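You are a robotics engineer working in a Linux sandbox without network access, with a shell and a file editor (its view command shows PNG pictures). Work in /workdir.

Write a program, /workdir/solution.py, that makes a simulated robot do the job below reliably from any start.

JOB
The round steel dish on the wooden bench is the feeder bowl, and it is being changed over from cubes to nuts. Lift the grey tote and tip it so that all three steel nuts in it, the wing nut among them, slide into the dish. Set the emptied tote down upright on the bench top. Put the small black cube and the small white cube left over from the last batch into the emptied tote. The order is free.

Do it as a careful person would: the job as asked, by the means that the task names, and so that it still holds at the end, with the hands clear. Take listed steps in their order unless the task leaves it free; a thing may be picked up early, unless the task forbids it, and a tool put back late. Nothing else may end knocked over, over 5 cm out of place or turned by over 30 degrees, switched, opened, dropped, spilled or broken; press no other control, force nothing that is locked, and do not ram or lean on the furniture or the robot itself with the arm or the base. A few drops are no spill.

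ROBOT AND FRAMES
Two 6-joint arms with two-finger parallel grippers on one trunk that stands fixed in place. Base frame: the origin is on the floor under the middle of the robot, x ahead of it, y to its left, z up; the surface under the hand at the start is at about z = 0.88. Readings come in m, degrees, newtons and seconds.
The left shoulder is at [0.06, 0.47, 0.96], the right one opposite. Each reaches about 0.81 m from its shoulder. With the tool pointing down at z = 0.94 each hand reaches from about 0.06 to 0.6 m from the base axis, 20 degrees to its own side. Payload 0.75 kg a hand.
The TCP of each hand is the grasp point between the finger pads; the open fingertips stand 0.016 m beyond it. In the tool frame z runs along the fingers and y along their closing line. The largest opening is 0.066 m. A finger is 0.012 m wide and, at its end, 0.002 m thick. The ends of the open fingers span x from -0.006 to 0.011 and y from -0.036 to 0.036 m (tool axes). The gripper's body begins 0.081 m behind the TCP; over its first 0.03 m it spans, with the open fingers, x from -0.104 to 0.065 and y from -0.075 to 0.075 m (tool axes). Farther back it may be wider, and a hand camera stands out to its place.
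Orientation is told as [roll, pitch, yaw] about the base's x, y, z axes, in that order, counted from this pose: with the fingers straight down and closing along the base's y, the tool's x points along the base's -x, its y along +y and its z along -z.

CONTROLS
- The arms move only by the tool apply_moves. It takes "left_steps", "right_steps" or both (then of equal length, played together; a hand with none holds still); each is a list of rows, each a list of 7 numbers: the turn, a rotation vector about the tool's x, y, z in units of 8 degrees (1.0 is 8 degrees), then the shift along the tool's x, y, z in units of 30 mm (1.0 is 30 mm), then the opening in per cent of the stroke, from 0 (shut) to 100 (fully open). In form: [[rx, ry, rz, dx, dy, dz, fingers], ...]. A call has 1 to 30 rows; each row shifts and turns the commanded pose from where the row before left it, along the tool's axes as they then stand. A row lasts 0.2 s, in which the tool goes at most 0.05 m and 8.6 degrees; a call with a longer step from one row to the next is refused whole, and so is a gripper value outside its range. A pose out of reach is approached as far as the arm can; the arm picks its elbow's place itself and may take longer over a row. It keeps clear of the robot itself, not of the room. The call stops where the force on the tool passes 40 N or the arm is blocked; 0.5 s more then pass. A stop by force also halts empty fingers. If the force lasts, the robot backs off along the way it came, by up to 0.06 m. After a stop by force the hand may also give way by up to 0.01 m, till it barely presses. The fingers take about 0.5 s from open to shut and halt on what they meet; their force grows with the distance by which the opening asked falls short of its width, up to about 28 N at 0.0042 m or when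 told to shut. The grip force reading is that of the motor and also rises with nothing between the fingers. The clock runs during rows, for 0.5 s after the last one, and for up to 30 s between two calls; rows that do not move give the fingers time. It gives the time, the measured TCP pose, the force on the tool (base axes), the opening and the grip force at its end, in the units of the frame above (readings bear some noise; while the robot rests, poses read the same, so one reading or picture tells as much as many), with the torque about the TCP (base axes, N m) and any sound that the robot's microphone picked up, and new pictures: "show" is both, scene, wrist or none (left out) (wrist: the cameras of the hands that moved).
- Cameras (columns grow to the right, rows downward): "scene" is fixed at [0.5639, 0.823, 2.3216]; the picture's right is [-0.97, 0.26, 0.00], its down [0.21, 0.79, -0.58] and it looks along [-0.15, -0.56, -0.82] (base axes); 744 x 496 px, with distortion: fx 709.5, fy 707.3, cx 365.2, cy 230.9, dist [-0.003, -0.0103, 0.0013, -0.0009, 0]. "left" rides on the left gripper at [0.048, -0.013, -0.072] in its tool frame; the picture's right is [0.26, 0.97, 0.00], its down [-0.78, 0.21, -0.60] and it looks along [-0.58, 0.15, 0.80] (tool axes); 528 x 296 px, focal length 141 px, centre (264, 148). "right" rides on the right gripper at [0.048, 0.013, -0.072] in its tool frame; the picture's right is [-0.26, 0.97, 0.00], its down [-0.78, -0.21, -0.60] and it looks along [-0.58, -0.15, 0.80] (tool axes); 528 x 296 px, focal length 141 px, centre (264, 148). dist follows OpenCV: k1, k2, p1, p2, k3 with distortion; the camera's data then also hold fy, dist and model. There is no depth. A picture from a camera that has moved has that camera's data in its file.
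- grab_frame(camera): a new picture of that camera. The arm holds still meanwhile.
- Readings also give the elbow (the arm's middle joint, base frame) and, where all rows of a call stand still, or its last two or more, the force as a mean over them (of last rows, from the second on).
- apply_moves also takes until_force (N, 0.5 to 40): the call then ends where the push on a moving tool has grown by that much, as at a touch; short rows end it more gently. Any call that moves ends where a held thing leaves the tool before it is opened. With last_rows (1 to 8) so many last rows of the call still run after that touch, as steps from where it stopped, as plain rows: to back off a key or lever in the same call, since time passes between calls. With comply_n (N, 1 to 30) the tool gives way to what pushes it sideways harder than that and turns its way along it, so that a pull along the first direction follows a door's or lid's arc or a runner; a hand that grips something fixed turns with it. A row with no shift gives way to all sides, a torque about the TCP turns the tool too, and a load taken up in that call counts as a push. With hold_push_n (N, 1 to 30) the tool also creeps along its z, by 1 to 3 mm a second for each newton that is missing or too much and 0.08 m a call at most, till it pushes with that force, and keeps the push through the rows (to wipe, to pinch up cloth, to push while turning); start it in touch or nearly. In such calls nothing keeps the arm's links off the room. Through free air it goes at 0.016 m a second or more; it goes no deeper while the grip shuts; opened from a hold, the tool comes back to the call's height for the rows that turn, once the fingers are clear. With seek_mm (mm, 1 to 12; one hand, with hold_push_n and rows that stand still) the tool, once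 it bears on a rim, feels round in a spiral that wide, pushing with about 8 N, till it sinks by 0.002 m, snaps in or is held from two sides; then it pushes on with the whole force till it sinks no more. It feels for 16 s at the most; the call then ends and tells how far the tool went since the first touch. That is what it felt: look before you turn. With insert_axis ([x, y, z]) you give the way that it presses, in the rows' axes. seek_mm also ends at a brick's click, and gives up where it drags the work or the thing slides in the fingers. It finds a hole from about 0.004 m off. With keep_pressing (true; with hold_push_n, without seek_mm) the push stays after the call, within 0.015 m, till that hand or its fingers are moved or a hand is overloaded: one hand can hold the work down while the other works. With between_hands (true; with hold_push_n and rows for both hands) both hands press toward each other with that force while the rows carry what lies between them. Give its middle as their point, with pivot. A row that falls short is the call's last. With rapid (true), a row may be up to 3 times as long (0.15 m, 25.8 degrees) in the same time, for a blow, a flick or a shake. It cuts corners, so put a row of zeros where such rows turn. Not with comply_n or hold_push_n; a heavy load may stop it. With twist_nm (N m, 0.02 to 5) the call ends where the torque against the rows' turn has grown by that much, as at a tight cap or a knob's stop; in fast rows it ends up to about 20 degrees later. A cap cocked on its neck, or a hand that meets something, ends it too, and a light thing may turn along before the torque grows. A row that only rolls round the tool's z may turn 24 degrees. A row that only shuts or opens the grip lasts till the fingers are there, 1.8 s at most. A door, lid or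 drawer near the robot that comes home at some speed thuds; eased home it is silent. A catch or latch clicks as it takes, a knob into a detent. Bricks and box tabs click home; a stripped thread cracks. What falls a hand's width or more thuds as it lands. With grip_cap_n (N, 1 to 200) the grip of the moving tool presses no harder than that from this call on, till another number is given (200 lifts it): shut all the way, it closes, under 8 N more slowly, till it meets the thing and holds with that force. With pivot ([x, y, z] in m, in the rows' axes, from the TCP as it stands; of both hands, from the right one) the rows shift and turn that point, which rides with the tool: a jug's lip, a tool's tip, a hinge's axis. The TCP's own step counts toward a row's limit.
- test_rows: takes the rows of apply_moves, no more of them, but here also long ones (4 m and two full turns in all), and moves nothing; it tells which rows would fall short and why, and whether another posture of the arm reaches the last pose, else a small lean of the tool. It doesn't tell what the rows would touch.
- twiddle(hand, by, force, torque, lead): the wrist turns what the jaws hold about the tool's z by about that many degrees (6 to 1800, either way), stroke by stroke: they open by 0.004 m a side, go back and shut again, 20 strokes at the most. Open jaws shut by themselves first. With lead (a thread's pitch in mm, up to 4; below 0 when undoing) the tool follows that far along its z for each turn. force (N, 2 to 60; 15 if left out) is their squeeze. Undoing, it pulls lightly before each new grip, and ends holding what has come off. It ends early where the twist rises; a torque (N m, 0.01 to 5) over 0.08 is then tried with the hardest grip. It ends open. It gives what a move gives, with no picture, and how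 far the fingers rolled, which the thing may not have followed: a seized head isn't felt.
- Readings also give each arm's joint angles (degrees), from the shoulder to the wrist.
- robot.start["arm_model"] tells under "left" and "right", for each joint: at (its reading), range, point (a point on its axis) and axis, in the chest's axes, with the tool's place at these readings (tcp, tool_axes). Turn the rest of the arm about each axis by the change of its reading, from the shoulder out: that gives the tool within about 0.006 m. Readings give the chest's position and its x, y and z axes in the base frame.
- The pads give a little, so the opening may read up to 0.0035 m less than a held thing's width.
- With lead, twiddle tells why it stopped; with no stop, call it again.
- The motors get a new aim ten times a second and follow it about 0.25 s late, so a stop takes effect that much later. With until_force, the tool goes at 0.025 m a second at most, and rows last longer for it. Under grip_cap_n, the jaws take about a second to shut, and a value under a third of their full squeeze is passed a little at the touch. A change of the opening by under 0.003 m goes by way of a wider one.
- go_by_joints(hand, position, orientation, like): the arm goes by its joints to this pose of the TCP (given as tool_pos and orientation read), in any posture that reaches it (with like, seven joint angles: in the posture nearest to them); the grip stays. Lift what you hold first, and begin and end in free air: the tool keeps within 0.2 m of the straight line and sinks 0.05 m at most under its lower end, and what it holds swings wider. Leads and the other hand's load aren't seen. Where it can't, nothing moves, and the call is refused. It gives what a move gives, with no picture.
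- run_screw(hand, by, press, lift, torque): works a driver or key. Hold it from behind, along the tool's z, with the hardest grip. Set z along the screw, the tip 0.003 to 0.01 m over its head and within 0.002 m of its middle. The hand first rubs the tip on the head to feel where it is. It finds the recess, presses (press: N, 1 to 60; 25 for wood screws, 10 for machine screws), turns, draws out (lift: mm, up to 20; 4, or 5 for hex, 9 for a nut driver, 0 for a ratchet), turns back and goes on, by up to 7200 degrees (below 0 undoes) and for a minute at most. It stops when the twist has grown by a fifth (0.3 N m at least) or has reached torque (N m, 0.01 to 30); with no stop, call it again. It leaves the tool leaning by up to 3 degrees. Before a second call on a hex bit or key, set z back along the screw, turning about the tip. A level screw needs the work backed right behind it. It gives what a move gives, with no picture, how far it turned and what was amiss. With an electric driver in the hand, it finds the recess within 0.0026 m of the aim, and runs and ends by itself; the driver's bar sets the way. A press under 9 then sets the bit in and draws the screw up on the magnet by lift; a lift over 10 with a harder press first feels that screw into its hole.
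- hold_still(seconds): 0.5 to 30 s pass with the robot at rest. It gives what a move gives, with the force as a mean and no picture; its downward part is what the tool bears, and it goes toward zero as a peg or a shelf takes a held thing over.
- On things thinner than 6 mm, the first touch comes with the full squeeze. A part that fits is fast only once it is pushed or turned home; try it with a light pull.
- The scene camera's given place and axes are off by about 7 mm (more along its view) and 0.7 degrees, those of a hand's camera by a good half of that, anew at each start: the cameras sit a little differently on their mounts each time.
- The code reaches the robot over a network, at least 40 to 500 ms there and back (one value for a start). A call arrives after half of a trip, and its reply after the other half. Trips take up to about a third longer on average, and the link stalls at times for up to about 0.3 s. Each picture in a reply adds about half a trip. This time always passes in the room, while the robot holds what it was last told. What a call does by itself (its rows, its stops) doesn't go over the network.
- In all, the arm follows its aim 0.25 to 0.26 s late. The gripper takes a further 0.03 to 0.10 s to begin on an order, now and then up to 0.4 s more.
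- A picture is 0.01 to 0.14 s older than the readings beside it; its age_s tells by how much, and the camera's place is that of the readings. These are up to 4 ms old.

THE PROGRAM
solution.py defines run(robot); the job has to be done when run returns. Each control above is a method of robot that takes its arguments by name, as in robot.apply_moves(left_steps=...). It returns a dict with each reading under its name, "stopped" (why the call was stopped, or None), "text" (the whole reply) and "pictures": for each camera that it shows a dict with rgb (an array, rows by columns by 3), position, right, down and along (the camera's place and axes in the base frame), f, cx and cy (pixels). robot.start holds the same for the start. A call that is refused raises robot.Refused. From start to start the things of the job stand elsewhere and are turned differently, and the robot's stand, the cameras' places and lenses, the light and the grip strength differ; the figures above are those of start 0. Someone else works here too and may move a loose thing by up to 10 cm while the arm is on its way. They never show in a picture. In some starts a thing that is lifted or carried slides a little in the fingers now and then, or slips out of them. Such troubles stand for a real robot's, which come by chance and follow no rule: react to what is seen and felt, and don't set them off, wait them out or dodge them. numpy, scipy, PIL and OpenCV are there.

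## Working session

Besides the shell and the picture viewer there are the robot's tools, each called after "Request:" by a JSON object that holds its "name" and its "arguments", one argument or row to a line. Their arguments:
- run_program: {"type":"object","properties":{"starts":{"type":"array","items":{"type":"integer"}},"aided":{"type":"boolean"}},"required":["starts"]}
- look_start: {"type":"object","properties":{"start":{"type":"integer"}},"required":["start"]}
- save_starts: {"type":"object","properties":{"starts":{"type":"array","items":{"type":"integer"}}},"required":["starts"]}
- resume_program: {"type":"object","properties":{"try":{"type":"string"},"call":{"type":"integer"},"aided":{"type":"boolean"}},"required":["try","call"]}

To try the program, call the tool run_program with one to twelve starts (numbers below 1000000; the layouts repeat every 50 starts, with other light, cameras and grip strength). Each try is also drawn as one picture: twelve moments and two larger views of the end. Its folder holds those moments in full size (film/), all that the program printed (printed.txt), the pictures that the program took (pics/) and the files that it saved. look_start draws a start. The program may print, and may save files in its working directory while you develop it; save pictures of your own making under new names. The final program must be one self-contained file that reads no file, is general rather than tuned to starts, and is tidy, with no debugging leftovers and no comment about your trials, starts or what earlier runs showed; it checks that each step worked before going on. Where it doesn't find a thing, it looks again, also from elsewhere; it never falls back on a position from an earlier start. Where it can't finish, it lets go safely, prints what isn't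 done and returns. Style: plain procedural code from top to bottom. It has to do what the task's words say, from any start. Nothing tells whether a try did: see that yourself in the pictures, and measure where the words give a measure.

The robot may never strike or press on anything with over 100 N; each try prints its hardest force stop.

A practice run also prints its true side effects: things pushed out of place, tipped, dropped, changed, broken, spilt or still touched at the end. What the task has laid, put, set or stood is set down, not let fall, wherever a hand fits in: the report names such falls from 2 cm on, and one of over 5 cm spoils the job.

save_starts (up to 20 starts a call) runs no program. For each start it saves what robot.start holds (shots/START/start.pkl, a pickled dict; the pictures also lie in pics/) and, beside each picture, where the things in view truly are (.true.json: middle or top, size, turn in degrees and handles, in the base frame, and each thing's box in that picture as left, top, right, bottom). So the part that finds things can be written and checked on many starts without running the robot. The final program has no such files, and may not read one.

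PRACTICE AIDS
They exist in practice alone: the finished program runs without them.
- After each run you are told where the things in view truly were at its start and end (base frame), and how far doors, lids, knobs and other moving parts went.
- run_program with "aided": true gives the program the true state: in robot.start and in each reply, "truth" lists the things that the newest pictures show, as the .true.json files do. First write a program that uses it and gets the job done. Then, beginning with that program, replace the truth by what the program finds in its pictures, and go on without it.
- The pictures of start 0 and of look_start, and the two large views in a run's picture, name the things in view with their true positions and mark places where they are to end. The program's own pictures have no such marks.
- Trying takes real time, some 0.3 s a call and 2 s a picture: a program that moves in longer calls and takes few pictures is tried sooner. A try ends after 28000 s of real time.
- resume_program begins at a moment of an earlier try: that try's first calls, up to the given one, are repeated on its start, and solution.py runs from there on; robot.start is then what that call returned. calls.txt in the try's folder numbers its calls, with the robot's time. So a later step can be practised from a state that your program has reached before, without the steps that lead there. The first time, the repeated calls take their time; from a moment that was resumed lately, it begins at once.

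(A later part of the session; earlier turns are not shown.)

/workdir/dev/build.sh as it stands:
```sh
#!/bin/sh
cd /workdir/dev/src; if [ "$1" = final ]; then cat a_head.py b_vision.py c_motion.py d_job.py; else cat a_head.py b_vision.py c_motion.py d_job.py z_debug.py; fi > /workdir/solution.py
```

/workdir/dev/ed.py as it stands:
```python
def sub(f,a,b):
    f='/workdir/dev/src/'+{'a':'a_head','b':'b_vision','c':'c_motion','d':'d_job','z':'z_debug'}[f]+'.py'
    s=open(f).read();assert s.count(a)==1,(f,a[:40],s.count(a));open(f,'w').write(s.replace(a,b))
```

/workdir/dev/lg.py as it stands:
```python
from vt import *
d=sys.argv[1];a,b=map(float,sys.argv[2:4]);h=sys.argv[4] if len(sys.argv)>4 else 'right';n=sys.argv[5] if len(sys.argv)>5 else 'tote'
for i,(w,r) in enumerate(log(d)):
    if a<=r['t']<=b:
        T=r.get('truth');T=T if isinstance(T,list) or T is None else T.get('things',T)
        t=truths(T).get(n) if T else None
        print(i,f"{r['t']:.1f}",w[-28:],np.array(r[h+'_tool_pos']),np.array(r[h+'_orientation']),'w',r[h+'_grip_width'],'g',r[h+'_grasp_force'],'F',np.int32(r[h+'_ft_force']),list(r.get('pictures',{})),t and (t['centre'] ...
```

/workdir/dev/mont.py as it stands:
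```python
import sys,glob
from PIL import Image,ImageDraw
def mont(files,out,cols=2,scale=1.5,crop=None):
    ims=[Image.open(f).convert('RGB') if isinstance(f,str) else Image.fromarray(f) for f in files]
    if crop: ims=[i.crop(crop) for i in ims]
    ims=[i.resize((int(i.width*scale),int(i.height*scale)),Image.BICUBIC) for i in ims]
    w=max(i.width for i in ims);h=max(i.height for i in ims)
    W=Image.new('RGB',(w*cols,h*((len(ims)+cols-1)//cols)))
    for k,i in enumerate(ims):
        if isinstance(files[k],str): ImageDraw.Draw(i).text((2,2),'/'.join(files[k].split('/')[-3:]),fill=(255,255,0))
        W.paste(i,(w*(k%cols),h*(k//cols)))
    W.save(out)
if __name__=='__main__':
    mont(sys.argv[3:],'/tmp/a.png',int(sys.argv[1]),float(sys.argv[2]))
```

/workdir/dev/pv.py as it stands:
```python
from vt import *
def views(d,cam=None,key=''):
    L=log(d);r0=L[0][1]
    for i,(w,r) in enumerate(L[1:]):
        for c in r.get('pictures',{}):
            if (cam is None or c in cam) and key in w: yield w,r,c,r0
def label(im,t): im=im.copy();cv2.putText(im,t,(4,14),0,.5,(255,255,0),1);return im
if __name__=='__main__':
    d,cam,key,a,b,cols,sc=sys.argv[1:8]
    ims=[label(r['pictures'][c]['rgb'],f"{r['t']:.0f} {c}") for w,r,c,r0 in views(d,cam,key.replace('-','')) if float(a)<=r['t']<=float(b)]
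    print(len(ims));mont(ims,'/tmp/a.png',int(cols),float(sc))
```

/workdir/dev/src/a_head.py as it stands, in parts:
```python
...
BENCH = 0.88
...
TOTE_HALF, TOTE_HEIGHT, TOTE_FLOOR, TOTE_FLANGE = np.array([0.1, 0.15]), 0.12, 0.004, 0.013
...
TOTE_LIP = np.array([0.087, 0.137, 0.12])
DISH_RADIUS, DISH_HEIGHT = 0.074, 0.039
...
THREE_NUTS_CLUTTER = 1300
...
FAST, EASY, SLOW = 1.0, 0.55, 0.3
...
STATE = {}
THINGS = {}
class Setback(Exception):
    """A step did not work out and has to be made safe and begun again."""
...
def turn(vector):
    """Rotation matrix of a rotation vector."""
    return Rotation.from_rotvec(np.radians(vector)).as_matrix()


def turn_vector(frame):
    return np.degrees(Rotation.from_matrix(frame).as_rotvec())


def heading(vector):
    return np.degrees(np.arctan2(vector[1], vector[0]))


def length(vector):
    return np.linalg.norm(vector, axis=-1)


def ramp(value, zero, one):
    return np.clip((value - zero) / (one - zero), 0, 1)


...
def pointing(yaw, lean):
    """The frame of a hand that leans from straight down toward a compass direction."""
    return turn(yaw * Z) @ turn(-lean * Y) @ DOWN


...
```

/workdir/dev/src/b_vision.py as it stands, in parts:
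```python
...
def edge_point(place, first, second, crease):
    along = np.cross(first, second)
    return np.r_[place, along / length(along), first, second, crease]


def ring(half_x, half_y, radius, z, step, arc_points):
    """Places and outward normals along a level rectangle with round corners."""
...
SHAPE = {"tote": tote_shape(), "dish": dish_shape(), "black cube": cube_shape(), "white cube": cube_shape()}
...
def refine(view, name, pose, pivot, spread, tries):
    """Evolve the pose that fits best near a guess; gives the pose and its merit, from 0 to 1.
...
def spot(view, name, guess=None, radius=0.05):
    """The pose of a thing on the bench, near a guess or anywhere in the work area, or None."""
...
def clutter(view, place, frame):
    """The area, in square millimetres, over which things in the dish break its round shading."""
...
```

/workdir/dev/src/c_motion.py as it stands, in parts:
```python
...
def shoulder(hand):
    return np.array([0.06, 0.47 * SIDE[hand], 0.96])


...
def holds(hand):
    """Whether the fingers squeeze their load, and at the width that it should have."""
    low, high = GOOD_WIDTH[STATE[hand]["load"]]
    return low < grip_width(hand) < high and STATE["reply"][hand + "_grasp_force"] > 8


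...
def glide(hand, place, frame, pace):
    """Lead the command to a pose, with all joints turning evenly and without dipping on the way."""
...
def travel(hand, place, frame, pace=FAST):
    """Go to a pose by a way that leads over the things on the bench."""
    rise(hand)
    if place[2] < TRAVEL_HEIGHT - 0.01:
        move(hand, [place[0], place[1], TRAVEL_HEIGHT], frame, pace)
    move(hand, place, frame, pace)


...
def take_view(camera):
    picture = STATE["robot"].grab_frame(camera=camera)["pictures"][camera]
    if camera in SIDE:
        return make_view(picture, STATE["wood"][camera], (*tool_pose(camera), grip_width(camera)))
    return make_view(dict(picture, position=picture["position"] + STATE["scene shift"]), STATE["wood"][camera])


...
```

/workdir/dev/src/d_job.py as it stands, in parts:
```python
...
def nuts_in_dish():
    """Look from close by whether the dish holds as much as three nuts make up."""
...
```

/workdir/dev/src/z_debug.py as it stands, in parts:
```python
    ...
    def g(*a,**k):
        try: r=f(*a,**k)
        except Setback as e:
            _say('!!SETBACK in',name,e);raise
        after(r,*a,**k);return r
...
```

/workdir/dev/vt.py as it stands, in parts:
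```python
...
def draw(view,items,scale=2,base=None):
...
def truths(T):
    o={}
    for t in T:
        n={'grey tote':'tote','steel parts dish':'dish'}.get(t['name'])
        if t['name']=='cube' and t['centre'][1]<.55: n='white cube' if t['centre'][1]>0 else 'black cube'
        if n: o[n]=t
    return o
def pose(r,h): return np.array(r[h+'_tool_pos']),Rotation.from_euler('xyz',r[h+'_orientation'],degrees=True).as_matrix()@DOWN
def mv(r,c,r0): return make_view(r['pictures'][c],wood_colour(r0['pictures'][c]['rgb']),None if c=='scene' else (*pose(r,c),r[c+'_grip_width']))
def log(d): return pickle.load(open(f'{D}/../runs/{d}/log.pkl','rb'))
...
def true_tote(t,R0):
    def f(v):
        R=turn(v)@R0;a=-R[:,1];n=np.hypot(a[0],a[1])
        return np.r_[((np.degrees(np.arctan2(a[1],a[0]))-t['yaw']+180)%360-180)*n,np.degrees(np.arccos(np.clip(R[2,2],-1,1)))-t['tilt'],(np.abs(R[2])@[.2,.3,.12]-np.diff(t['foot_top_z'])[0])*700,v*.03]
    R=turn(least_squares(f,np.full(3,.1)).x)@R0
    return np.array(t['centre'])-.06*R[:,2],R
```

View /tmp/a.png

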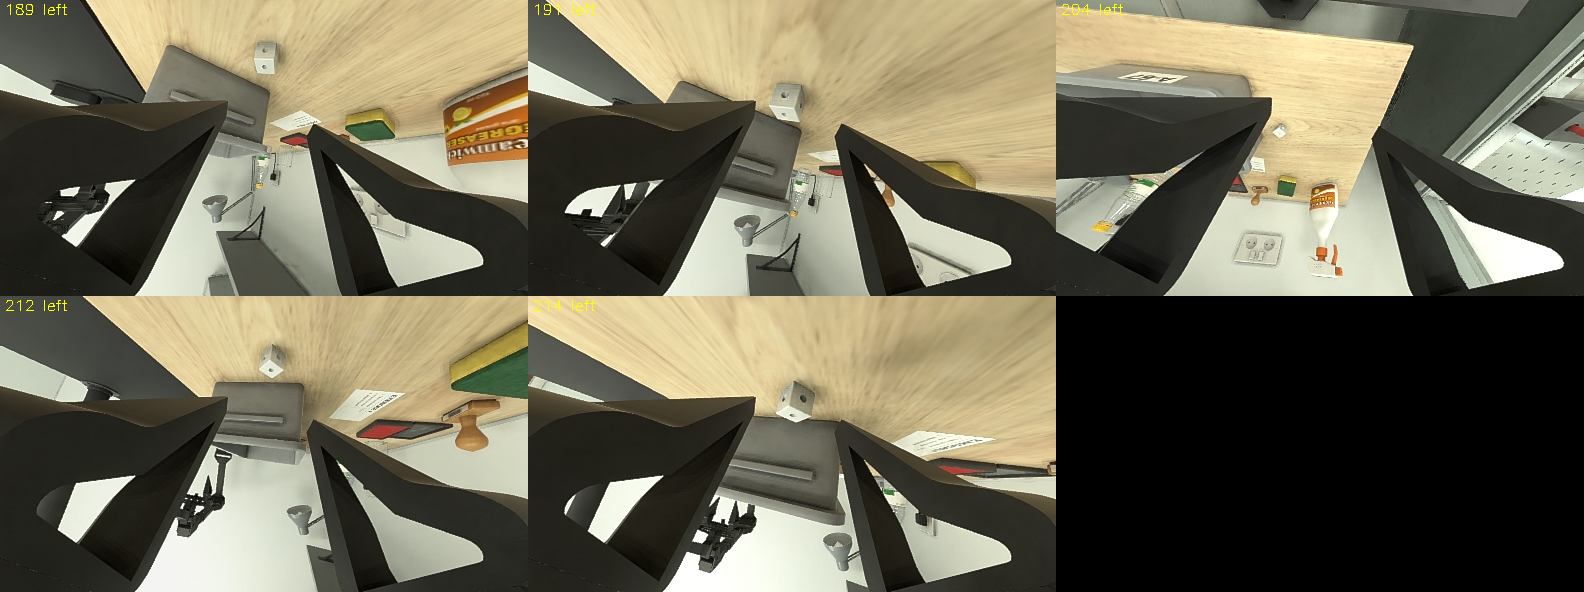

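```bash
cd /workdir/dev && python3 lg.py 013_start32 192 201 left | cut -c1-200; python3 lg.py 013_start32 232 290 left | cut -c1-200 | tail -42; ls ../runs/013_start32/film; sed -n 1,400p ../runs/013_start32/out.txt | tail -14 | cut -c1-150
```

```text
146 192.6 stow_cube/close_in [0.404 0.078 1.06 ] [  0.1 -13.5 -82.8] w 0.0238 g 33.5 F [-17  17 -12] [] ([0.404, 0.011, 0.94], -91.0, 0, [0.88, 1.0])
147 192.6 stow_cube/close_in [0.404 0.078 1.06 ] [  0.1 -13.5 -82.8] w 0.0238 g 33.5 F [-17  17 -12] ['left'] ([0.404, 0.011, 0.94], -91.0, 0, [0.88, 1.0])
148 194.9 stow_cube/close_in [0.394 0.053 1.02 ] [  0.2 -31.9 -90.9] w 0.0238 g 33.4 F [ 16 -16   4] [] ([0.404, 0.011, 0.94], -91.0, 0, [0.88, 1.0])
149 195.7 stow_cube/close_in [0.394 0.054 1.017] [  1.4 -34.9 -91.3] w 0.0238 g 33.0 F [ 16 -14   2] [] ([0.404, 0.011, 0.94], -91.0, 0, [0.88, 1.0])
150 196.4 stow_cube/close_in [0.393 0.059 1.032] [  3.1 -36.9 -91.9] w 0.0238 g 33.0 F [ 15 -14   3] [] ([0.404, 0.011, 0.94], -91.0, 0, [0.88, 1.0])
151 198.2 stow_cube/close_in [ 0.396 -0.009  0.962] [  3.3 -37.9 -91. ] w 0.0238 g 32.5 F [-10  16  13] [] ([0.405, 0.001, 0.94], -90.0, 0, [0.88, 1.0])
152 198.9 stow_cube/close_in [ 0.396 -0.021  0.964] [  3.6 -39.3 -90.1] w 0.0238 g 33.2 F [-11  23  22] [] ([0.406, -0.009, 0.94], -89.0, 0, [0.88, 1.0])
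153 200.1 let_go [ 0.392 -0.031  1.03 ] [  1.9 -35.2 -91.2] w 0.0238 g 33.1 F [-7 11 -7] [] ([0.406, -0.013, 0.94], -89.0, 0, [0.88, 1.0])
186 249.2 stow_cube/close_in [0.523 0.252 0.933] [ -5.2 -20.1 -72.3] w 0.053 g 0.0 F [20 -7  0] [] ([0.406, -0.013, 0.94], -89.0, 0, [0.88, 1.0])
187 249.9 stow_cube/close_in [0.524 0.256 0.951] [ -4.  -21.7 -72.1] w 0.053 g 0.0 F [20 -7  0] [] ([0.406, -0.013, 0.94], -89.0, 0, [0.88, 1.0])
188 249.9 stow_cube/close_in [0.524 0.256 0.951] [ -4.  -21.7 -72.1] w 0.053 g 0.0 F [20 -7  0] ['left'] ([0.406, -0.013, 0.94], -89.0, 0, [0.88, 1.0])
189 251.2 stow_cube/close_in [0.521 0.245 0.917] [ -1.3 -24.9 -72.7] w 0.053 g 0.0 F [12 -3  1] [] ([0.406, -0.013, 0.94], -89.0, 0, [0.88, 1.0])
190 252.1 stow_cube/close_in [0.52  0.24  0.914] [ -1.  -25.1 -73.1] w 0.053 g 0.1 F [-5  3  4] [] ([0.406, -0.013, 0.94], -89.0, 0, [0.88, 1.0])
191 252.8 stow_cube/close_in [0.519 0.24  0.904] [ -2.  -24.4 -72.7] w 0.053 g 0.1 F [-13   5   1] [] ([0.406, -0.013, 0.94], -89.0, 0, [0.88, 1.0])
192 254.2 stow_cube [0.519 0.24  0.903] [ -2.4 -24.4 -72.6] w 0.0235 g 32.9 F [-6  2  1] [] ([0.406, -0.013, 0.94], -89.0, 0, [0.88, 1.0])
193 255.6 stow_cube [0.518 0.238 0.93 ] [ -4.8 -22.9 -71.4] w 0.0235 g 32.9 F [  0   0 -10] [] ([0.406, -0.013, 0.94], -89.0, 0, [0.88, 1.0])
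194 256.9 stow_cube/close_in [0.522 0.222 1.057] [ -4.3 -20.1 -73.7] w 0.0235 g 33.4 F [-22   9  -9] [] ([0.406, -0.013, 0.94], -89.0, 0, [0.88, 1.0])
195 258.7 stow_cube/close_in [0.401 0.046 1.025] [ -0.3 -10.5 -82.4] w 0.0235 g 33.2 F [-16  19  -7] [] ([0.406, -0.013, 0.94], -89.0, 0, [0.88, 1.0])
196 258.7 stow_cube/close_in [0.401 0.046 1.025] [ -0.3 -10.5 -82.4] w 0.0235 g 33.2 F [-16  19  -7] ['left'] ([0.406, -0.013, 0.94], -89.0, 0, [0.88, 1.0])
197 261.1 stow_cube/close_in [0.404 0.03  1.013] [ -5.5 -28.5 -86. ] w 0.0235 g 32.7 F [ 20 -20   4] [] ([0.406, -0.013, 0.94], -89.0, 0, [0.88, 1.0])
198 262.2 stow_cube/close_in [0.408 0.031 1.016] [ -5.4 -35.5 -85.2] w 0.0235 g 32.3 F [ 17 -16   2] [] ([0.406, -0.013, 0.94], -89.0, 0, [0.88, 1.0])
199 262.9 stow_cube/close_in [0.405 0.037 1.024] [ -4.3 -36.1 -85.4] w 0.0235 g 32.9 F [ 17 -17   3] [] ([0.406, -0.013, 0.94], -89.0, 0, [0.88, 1.0])
200 263.7 stow_cube/close_in [0.406 0.038 1.024] [ -4.3 -36.1 -85.3] w 0.0235 g 33.0 F [ 13 -12   0] [] ([0.406, -0.013, 0.94], -89.0, 0, [0.88, 1.0])
201 264.4 stow_cube/close_in [0.406 0.038 1.024] [ -4.2 -36.1 -85.3] w 0.0235 g 33.3 F [ 13 -12   1] [] ([0.406, -0.013, 0.94], -89.0, 0, [0.88, 1.0])
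202 265.2 stow_cube/close_in [0.406 0.038 1.024] [ -4.2 -36.1 -85.3] w 0.0235 g 33.5 F [ 3 -3 -4] [] ([0.406, -0.013, 0.94], -89.0, 0, [0.88, 1.0])
203 266.9 stow_cube/close_in [ 0.405 -0.029  0.928] [ -4.4 -34.2 -87.1] w 0.0235 g 33.7 F [-13  16   0] [] ([0.406, -0.013, 0.94], -89.0, 0, [0.88, 1.0])
204 268.0 stow_cube/close_in [ 0.407 -0.051  0.91 ] [ -3.3 -35.5 -87.7] w 0.0235 g 33.5 F [-11  19  13] [] ([0.409, -0.026, 0.94], -88.0, 0, [0.88, 1.0])
205 268.7 stow_cube/close_in [ 0.407 -0.051  0.911] [ -4.3 -35.6 -86. ] w 0.0235 g 33.0 F [-3  5  7] [] ([0.409, -0.027, 0.94], -88.0, 0, [0.88, 1.0])
206 269.5 stow_cube/close_in [ 0.407 -0.051  0.911] [ -5.  -36.  -84.9] w 0.0235 g 32.8 F [ 17 -19   6] [] ([0.409, -0.027, 0.94], -88.0, 0, [0.88, 1.0])
207 270.2 stow_cube/close_in [ 0.406 -0.05   0.911] [ -5.5 -35.8 -84.7] w 0.0235 g 33.2 F [ 13 -16  -1] [] ([0.409, -0.027, 0.94], -88.0, 0, [0.88, 1.0])
208 271.0 stow_cube/close_in [ 0.406 -0.049  0.911] [ -5.2 -36.1 -84.7] w 0.0235 g 33.1 F [ 17 -20   1] [] ([0.409, -0.027, 0.94], -88.0, 0, [0.88, 1.0])
209 271.7 stow_cube/lower [ 0.406 -0.049  0.911] [ -4.8 -36.4 -85.2] w 0.0235 g 33.0 F [ 13 -16   3] [] ([0.409, -0.027, 0.94], -88.0, 0, [0.88, 1.0])
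210 272.5 stow_cube/lower [ 0.406 -0.049  0.911] [ -4.4 -36.8 -85.2] w 0.0235 g 32.5 F [ 13 -16   6] [] ([0.409, -0.027, 0.94], -88.0, 0, [0.88, 1.0])
211 273.2 stow_cube/lower [ 0.407 -0.05   0.911] [ -4.  -37.3 -85.3] w 0.0235 g 33.4 F [ 12 -12  11] [] ([0.409, -0.027, 0.94], -88.0, 0, [0.88, 1.0])
212 274.0 stow_cube/lower [ 0.407 -0.05   0.911] [ -3.7 -37.9 -85.3] w 0.0235 g 32.7 F [ 10 -11  13] [] ([0.409, -0.027, 0.94], -88.0, 0, [0.88, 1.0])
213 274.8 stow_cube/lower [ 0.408 -0.051  0.911] [ -3.3 -38.5 -85.6] w 0.0235 g 32.8 F [  9 -10  17] [] ([0.41, -0.027, 0.94], -88.0, 0, [0.88, 1.0])
214 275.5 stow_cube/lower [ 0.409 -0.051  0.911] [ -3.  -39.1 -85.6] w 0.0235 g 32.4 F [ 9 -8 19] [] ([0.41, -0.027, 0.94], -88.0, 0, [0.88, 1.0])
215 276.3 stow_cube/lower [ 0.409 -0.052  0.911] [ -2.7 -39.6 -85.7] w 0.0235 g 32.9 F [ 8 -7 21] [] ([0.41, -0.027, 0.94], -88.0, 0, [0.88, 1.0])
216 277.0 stow_cube/lower [ 0.41  -0.053  0.909] [ -2.3 -40.3 -85.8] w 0.0236 g 33.5 F [ 8 -9 23] [] ([0.41, -0.027, 0.94], -88.0, 0, [0.88, 1.0])
217 277.8 stow_cube/lower [ 0.41  -0.054  0.908] [ -2.  -40.9 -85.9] w 0.0236 g 33.3 F [ 8 -8 27] [] ([0.41, -0.027, 0.94], -88.0, 0, [0.88, 1.0])
218 278.5 stow_cube/lower [ 0.41  -0.054  0.908] [ -1.7 -41.2 -86.1] w 0.0236 g 33.3 F [ 2 -1 29] [] ([0.41, -0.027, 0.94], -88.0, 0, [0.88, 1.0])
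219 279.3 stow_cube/lower [ 0.412 -0.056  0.908] [ -1.4 -41.9 -86.1] w 0.0236 g 33.3 F [ 2 -2 32] [] ([0.41, -0.028, 0.94], -88.0, 0, [0.88, 1.0])
220 280.0 stow_cube/lower [ 0.413 -0.057  0.908] [ -1.1 -42.5 -86.3] w 0.0236 g 33.0 F [ 1 -1 35] [] ([0.411, -0.029, 0.94], -88.0, 0, [0.88, 1.0])
221 281.0 stow_cube/lower [ 0.413 -0.057  0.908] [ -1.5 -42.3 -85.3] w 0.0236 g 33.1 F [-9  7 21] [] ([0.411, -0.029, 0.94], -88.0, 0, [0.88, 1.0])
222 282.3 stow_cube [ 0.415 -0.055  0.908] [ -1.6 -42.2 -84.8] w 0.0374 g 0.1 F [-8  7 19] [] ([0.407, -0.028, 0.94], -89.0, 0, [0.88, 1.0])
223 284.3 stow_cube [0.407 0.021 0.986] [ -7.4 -31.2 -85.8] w 0.038 g 0.1 F [ 0  0 -9] [] ([0.401, 0.007, 0.94], -89.0, 0, [0.88, 1.0])
224 285.4 stow_cube/look_into_tote [0.405 0.011 1.047] [ -7.6 -27.8 -87.8] w 0.066 g 0.1 F [-21  20 -10] [] ([0.401, 0.007, 0.94], -89.0, 0, [0.88, 1.0])
225 286.6 stow_cube/look_into_tote [0.41  0.049 1.051] [  0.5 -14.  -80.5] w 0.066 g 0.0 F [ 20 -22   8] [] ([0.401, 0.007, 0.94], -89.0, 0, [0.88, 1.0])
226 286.6 stow_cube/look_into_tote [0.41  0.049 1.051] [  0.5 -14.  -80.5] w 0.066 g 0.0 F [ 20 -22   8] ['left'] ([0.401, 0.007, 0.94], -89.0, 0, [0.88, 1.0])
227 289.7 let_go/park [0.116 0.203 1.075] [  0.3   3.6 -80.2] w 0.066 g 0.1 F [  2 -13   4] [] ([0.401, 0.007, 0.94], -89.0, 0, [0.88, 1.0])
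00_0s.png
01_17s.png
02_34s.png
03_60s.png
04_84s.png
05_106s.png
06_119s.png
07_140s.png
08_174s.png
09_209s.png
10_235s.png
11_290s.png
252.8 stow_cube/close_in l [0.519 0.24  0.904] err [-1  0 -1] lead [-3  8 24] F 14 w 0.053 q [ 18  26  85  25  56 -66]
255.6 stow_cube l [0.518 0.238 0.93 ] err [  0  -1 -23] lead [-2  9 45] F 10 w 0.0235 q [ 18  26  80  23  64 -62]
    put (array([-0.   , -0.039,  0.029]), array([ 0.   , -0.574, -0.819]))
258.7 stow_cube/close_in l [0.401 0.046 1.025] err [ -3  -7 -34] lead [ 3  7 38] F 26 w 0.0235 q [ 49  34  47   6  90 -32]
    search tote wrist [0.52 0.52 0.29] [ 0.399 -0.015  0.884] [-2  3  2]
265.2 stow_cube/close_in l [0.406 0.038 1.024] err [ 0  0 -9] lead [ 2 12 45] F 6 w 0.0235 q [ 41  23  72  30  63 -53]
271.0 stow_cube/close_in l [ 0.406 -0.049  0.911] err [ -2   0 -13] lead [ 9  8 45] F 27 w 0.0235 q [ 48  41  62  31  52 -52]
    lowered left [ 7 -7 11]
284.3 stow_cube l [0.407 0.021 0.986] err [ -3 -12 -57] lead [ 3 12 45] F 9 w 0.038 q [ 43  30  65  28  67 -51]
286.6 stow_cube/look_into_tote l [0.41  0.049 1.051] err [ 5 -4 -9] lead [-2 15 45] F 31 w 0.066 q [ 47  32  44   7  90 -32]
    search tote wrist [0.71 0.71 0.67] [0.392 0.004 0.884] [-1  2  1]
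    search white cube wrist [0.73 0.19 0.19] [ 0.395 -0.034  0.885] [-5 -1  9]
    in tote white cube [ 0.002 -0.038  0.   ]
289.7 let_go/park l [0.116 0.203 1.075] err [  6  -6 -24] lead [-6  6 28] F 14 w 0.066 q [ 78 -13 102   0  95  -1]
```

```bash
cd /workdir/dev && cat > t20.py <<'EOF'
from pv import *
ims=[];E=[]
for d in [x.split('/')[-1] for x in sorted(glob.glob('../runs/'+sys.argv[1]+'*'))]:
    for w,r,c,r0 in views(d,'left,right'):
        if w!='stow_cube/close_in' or r[c+'_grip_width']>.04: continue
        v=mv(r,c,r0);t=truths(r['truth'])['tote'];g=(np.r_[t['centre'][:2],BENCH],turn((t['yaw']+90)*Z))
        p,F=spot(v,'tote',g,.06);here=pose(r,c)[0];e=here+g[1]@F.T@(p-here)-g[0]
        cu=min([x for x in r['truth'] if x['name']=='cube'],key=lambda x:length(x['centre']-here))
        a=turn_vector(F@g[1].T);E.append(np.r_[e*1000,a,(p-g[0])*1000]);
        if abs(e[0])>float(sys.argv[2]):
            print(d,c,np.int32(E[-1]),np.int32(1000*(cu['centre']-here)))
            ims.append(label(draw(v,[('tote',dict(place=p,frame=F))])[:,150:950],f'{d} {c} {e[0]*1000:.0f}'))
print(len(E),np.mean(E,0),np.std(E,0))
mont(ims[:6],'/tmp/a.png',2,1)
EOF
python3 t20.py 01[23] .007
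```

```text
012_start0 right [-7  1  5  1 -2  1 -1  4  6] [  1  -7 -12]
012_start0 left [ -7  -4   8  -4   0   0  -8 -19  15] [  4   8 -15]
012_start18 right [-7  6 -1 -2 -7  0 17  0 -3] [ 0 -7 -7]
012_start18 left [-13   3  -5   1  -3  -5  -7   8  -7] [-1  0 -3]
012_start19 left [-9 -3  7 -1 -2  6  5 -7  8] [  2   1 -17]
012_start47 right [-9 -2  5  1 -2  0 -1  1  7] [  3  -1 -14]
013_start25 left [-10  -3   0  -1  -2   2   1  -9   2] [ 0  8 -9]
013_start27 left [-9 -4  1 -1 -4  1  4 -8  2] [-1  8 -9]
013_start28 right [ 7 -2  0  0  2  1 -2 -2  0] [ -1  -2 -10]
013_start32 right [  7   2  -7  -3  -5   0  24 -10  -9] [-3 -3  0]
013_start32 left [-13   1   0  -1  -2   0  -4  -4   2] [  1  -1 -12]
013_start33 right [-8  1 -1  0 -3 -1  3  0 -2] [ 0 -5 -6]
37 [-2.66  -1.272  0.515 -0.418 -0.699 -0.055 -0.529 -2.597  0.623] [5.479 5.332 4.226 1.77  2.959 2.114 7.831 8.467 5.56 ]
```

View /tmp/a.png

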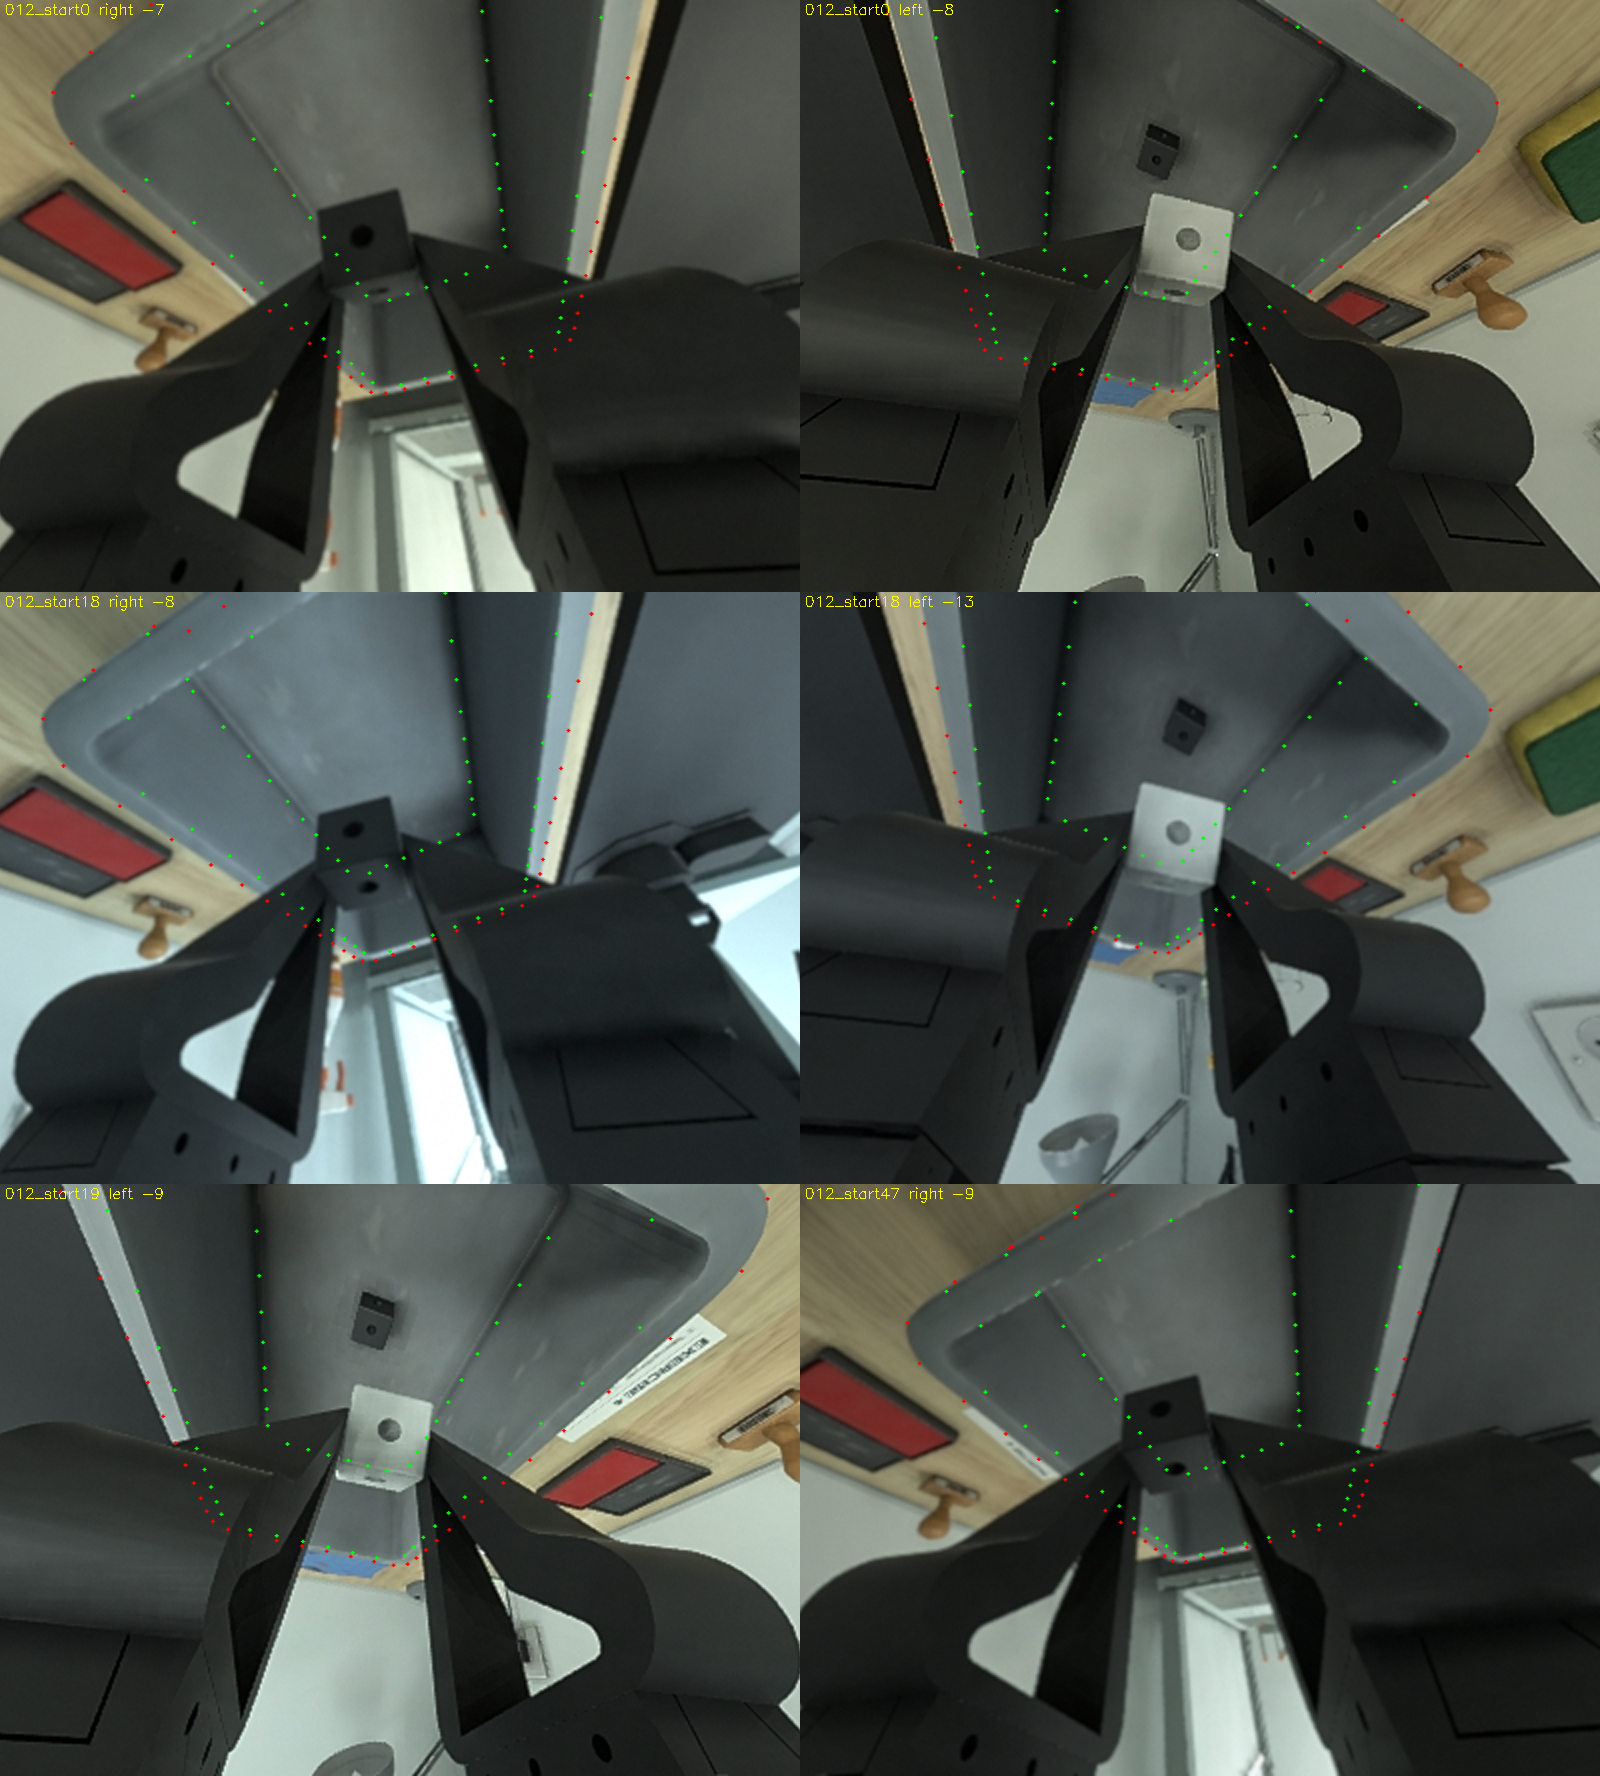

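```bash
cd /workdir/dev && cat > t21.py <<'EOF'
from pv import *
import vt
V=[]
for d in [x.split('/')[-1] for x in sorted(glob.glob('../runs/01[23]*'))]:
    for w,r,c,r0 in views(d,'left,right'):
        if w!='stow_cube/close_in' or r[c+'_grip_width']>.04: continue
        t=truths(r['truth'])['tote'];V.append((mv(r,c,r0),(np.r_[t['centre'][:2],BENCH],turn((t['yaw']+90)*Z)),pose(r,c)[0]))
def shape(fl=.085,fz=.004,inner=.087,outer=.0995,wf=.5,wi=.6):
    rows = [edge_point(p, Z, n, 0.2) for p, n in ring(outer, outer+.05, 0.022, 0.1175, 0.024, 2)]
    rows += [edge_point(p, n, n - 0.2 * Z, 0.7) for p, n in ring(0.0995, 0.1495, 0.022, 0.1093, 0.024, 2)]
    rows += [np.r_[p, np.cross(Z, n), Z, Z, wi] for p, n in ring(inner, inner+.05, 0.01, 0.1175, 0.024, 0)]
    rows += [edge_point(p, n - 0.11 * Z, -Z, 0.4) for p, n in ring(0.0893, 0.1395, 0.0145, 0.002, 0.024, 0)]
    rows += [edge_point(p, turn(-15 * Z) @ n - 0.01 / (0.11 - z) * Z, turn(15 * Z) @ n - 0.01 / (0.11 - z) * Z, 0) for z in (0.015, 0.04, 0.065) for p, n in ring(0.0895, 0.14, 0.0145, z, 1, 3)]
    rows += [edge_point(p, -n, Z, wf) for p, n in ring(fl, fl+.05, 0.01, fz, 0.024, 0)]
    return np.float32(rows)
for k in eval(sys.argv[1]):
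    SHAPE['tote']=shape(**k);E=[]
    for v,g,here in V:
        (p,F),m=max([refine(v,'tote',g,here,np.array([.01,.01,.01,0,3,3,3])*s,1500) for s in(1,1.5)],key=lambda x:x[1])
        E.append(np.r_[m,(here+g[1]@F.T@(p-here)-g[0])*1000,turn_vector(F@g[1].T)])
    print(k,np.mean(E,0).round(3),np.std(E,0).round(1)[1:])
EOF
python3 t21.py "[{},dict(fz=.008),dict(fz=.012),dict(fl=.0865,fz=.008),dict(fl=.083),dict(inner=.0885),dict(inner=.09),dict(outer=.098),dict(outer=.101)]"
```

```text
{} [ 0.649 -2.016 -1.356  0.545 -0.421 -0.44  -0.126] [5.7 5.3 4.2 1.8 2.9 2. ]
{'fz': 0.008} [ 0.642 -2.018 -1.27   0.456 -0.409 -0.432 -0.157] [5.4 5.4 4.1 1.9 2.3 2.2]
{'fz': 0.012} [ 0.647 -2.425 -1.774  0.364 -0.446 -0.619 -0.03 ] [4.4 5.5 3.9 1.8 1.8 2.1]
{'fl': 0.0865, 'fz': 0.008} [ 0.653 -3.156 -1.386  0.213 -0.391 -0.925  0.029] [3.3 5.4 4.1 1.7 1.9 2.2]
{'fl': 0.083} [ 0.649 -3.66  -1.316  0.277 -0.458 -1.115 -0.153] [4.4 5.4 4.1 1.8 2.2 2.2]
{'inner': 0.0885} [ 0.631 -0.521 -1.333  0.438 -0.399  0.122 -0.149] [4.8 5.3 4.2 1.9 2.5 2. ]
{'inner': 0.09} [ 0.579 -0.932 -0.787  0.519 -0.456 -0.036 -0.127] [6.3 5.1 4.3 1.8 3.  2. ]
{'outer': 0.098} [ 0.649 -0.621 -1.693  2.252 -0.385  0.199 -0.076] [5.2 5.5 3.9 1.8 2.6 2.1]
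{'outer': 0.101} [ 0.607 -0.712 -1.605 -0.969 -0.429 -0.166  0.03 ] [6.6 5.7 4.5 1.9 3.1 2.2]
```

```bash
cd /workdir/dev && python3 t21.py "[dict(fl=.0865,fz=.008,outer=.0987),dict(fl=.0865,fz=.01,outer=.0987),dict(fl=.0865,fz=.008,outer=.0987,inner=.0875),dict(fl=.0865,fz=.008,outer=.0987,inner=.0863),dict(fl=.0865,fz=.008,outer=.0987,wi=1),dict(fl=.0865,fz=.008,outer=.0987,wf=.25),dict(fl=.0865,fz=.008,outer=.0987,wf=.8),dict(fl=.0865,fz=.013,outer=.0987)]"
```

```text
{'fl': 0.0865, 'fz': 0.008, 'outer': 0.0987} [ 0.653 -3.048 -1.264  1.052 -0.42  -0.842 -0.002] [3.3 5.5 4.  1.9 1.9 2.2]
{'fl': 0.0865, 'fz': 0.01, 'outer': 0.0987} [ 0.649 -3.399 -1.055  0.994 -0.436 -0.964 -0.058] [3.1 5.5 4.2 1.9 1.9 2.2]
{'fl': 0.0865, 'fz': 0.008, 'outer': 0.0987, 'inner': 0.0875} [ 0.636 -2.766 -0.929  0.9   -0.524 -0.753 -0.035] [3.4 5.5 4.  1.9 1.8 2.2]
{'fl': 0.0865, 'fz': 0.008, 'outer': 0.0987, 'inner': 0.0863} [ 0.647 -3.378 -1.395  1.235 -0.351 -0.97   0.009] [3.4 5.3 4.  1.8 1.8 2.2]
{'fl': 0.0865, 'fz': 0.008, 'outer': 0.0987, 'wi': 1} [ 0.656 -2.947 -1.227  0.975 -0.424 -0.81   0.01 ] [3.2 5.5 4.1 1.8 1.8 2.2]
{'fl': 0.0865, 'fz': 0.008, 'outer': 0.0987, 'wf': 0.25} [ 0.643 -2.954 -1.646  1.121 -0.452 -0.809 -0.023] [4.4 5.6 3.9 1.9 1.8 2.1]
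{'fl': 0.0865, 'fz': 0.008, 'outer': 0.0987, 'wf': 0.8} [ 0.662 -2.961 -0.916  1.063 -0.456 -0.834 -0.017] [3.3 5.1 4.  1.8 1.8 2.2]
{'fl': 0.0865, 'fz': 0.013, 'outer': 0.0987} [ 0.624 -3.623 -1.127  0.956 -0.422 -1.052 -0.101] [4.  5.4 4.2 2.  2.  2.1]
```

```bash
cd /workdir/dev && python3 - <<'EOF'
from ed import sub
sub('b','edge_point(p, -n, Z, 0.5) for p, n in ring(0.085, 0.135, 0.01, TOTE_FLOOR, 0.024, 0)','edge_point(p, -n, Z, 0.6) for p, n in ring(0.0865, 0.1365, 0.01, 0.008, 0.024, 0)')
sub('c','''            arm["command"] = here, facing
            break
''','''            glide(hand, here + arm["lead"], facing, EASY)
            break
''')
sub('c','0.06 if stage == 1 else 0.025','0.06 if stage == 1 else 0.035')
sub('a','THREE_NUTS_CLUTTER = 1300\n','NUT_CLUTTER = 600\n')
sub('d','''    """Look from close by whether the dish holds as much as three nuts make up."""
    dish = THINGS["dish"][0]
    facing = pointing(heading(dish - shoulder("right")), 20)
    for back in (0.12, 0.15):
        travel("right", dish + 0.01 * Z - back * facing[:, 2], facing)
        view = take_view("right")
        seen = spot(view, "dish", THINGS["dish"], 0.1)
        if seen and clutter(view, *seen) > THREE_NUTS_CLUTTER:
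            return True
    return False
''','''    """Look into the dish; tells roughly how many nuts it holds. Nuts that lie in a heap count for less."""
    dish = THINGS["dish"][0]
    facing = pointing(heading(dish - shoulder("right")), 20)
    travel("right", dish + 0.01 * Z - 0.13 * facing[:, 2], facing)
    view = take_view("right")
    seen = spot(view, "dish", THINGS["dish"])
    if not seen:
        raise Setback("the dish is not where it was")
    return clutter(view, *seen) / NUT_CLUTTER
''')
sub('d','''0.1 * (STATE["pours"] + STATE["dish filled"])''','''0.1 * (STATE["pours"] + ramp(STATE["in dish"], 1.5, 2.8))''')
sub('d','''    STATE["dish filled"] = nuts_in_dish()
''','''    if attempt < ATTEMPTS - 2:
        STATE["in dish"] = nuts_in_dish()
''')
sub('d','''"dish filled": False''','''"in dish": 0''')
sub('d','''"three nuts seen in the dish": STATE["dish filled"]''','''"nuts seen in the dish": STATE["in dish"] > 1.5''')
sub('d','for attempt in range(6)','for attempt in range(ATTEMPTS)')
sub('a','TRAVEL_HEIGHT =','ATTEMPTS = 7\nTRAVEL_HEIGHT =')
EOF
./build.sh; cat > t22.py <<'EOF'
from vt import *
E=[]
for p in sorted(glob.glob(f'../runs/{sys.argv[1]}*')):
    d=p.split('/')[-1];L=log(d);dish=truths(L[0][1]['truth'])['dish'];e=[]
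    for w,r in L:
        if 'truth' not in r: continue
        T=truths(r['truth']);dish=T.get('dish',dish)
        if 'est' in r and 'tote' in T and T['tote']['tilt']>95:
            s=r['est'];pl,R=true_tote(T['tote'],s['F']);D_=np.r_[dish['centre'][:2],BENCH+DISH_HEIGHT]
            e.append(np.r_[s['lip']-pl-R@TOTE_LIP,s['vis']-D_,s['map']-D_]*1000)
    if e: E.append(np.mean(e,0));print(d,np.int32(E[-1]),np.int32(np.std(e,0))[:6]) if len(sys.argv)>2 else 0
E=np.array(E);print(E.mean(0),E.std(0))
for t in(0,.3,.5,.7,1): x=(1-t)*E[:,4]+t*E[:,7]-E[:,1];print(t,x.mean().round(1),x.std().round(1),abs(x).max().round(1))
EOF
python3 t22.py 013 1
```

```text
013_start24 [-5 -1 -4 -6 -4 -1 -3 -3  0] [0 2 0 0 2 0]
013_start25 [ 7 -2 12  6 -5 15  0  8  0] [0 4 0 1 6 1]
013_start26 [ -2  -2   7   0 -16   7  -1  -3   0] [1 1 0 1 3 0]
013_start27 [ -8  -4   0  -7 -10   0  -1   7   0] [0 0 0 0 1 0]
013_start28 [-13 -12 -13 -14  -3 -10   1  -2   0] [0 1 0 0 5 1]
013_start29 [  7   1   7   9 -10   8   0  -9   0] [0 2 0 1 3 0]
013_start30 [ -1  -7   2  -1 -10   5   3  -4   0] [0 2 0 0 1 0]
013_start31 [ 4 -4  2  5 -6  4 -6 11  0] [0 1 0 0 1 0]
013_start32 [10  0 17 10  4 22  5  3  0] [0 1 0 0 6 1]
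013_start33 [-30   2 -27 -31   5 -23  -5   5   0] [1 1 0 0 5 1]
[-3.096 -3.106  0.44  -2.988 -5.981  2.943 -0.894  1.302  0.   ] [11.647  4.416 12.394 12.275  6.31  12.213  3.576  6.528  0.   ]
0 -2.9 6.5 13.5
0.3 -0.7 5.9 11.8
0.5 0.8 6.0 11.6
0.7 2.2 6.5 11.3
1 4.4 7.6 16.6
```

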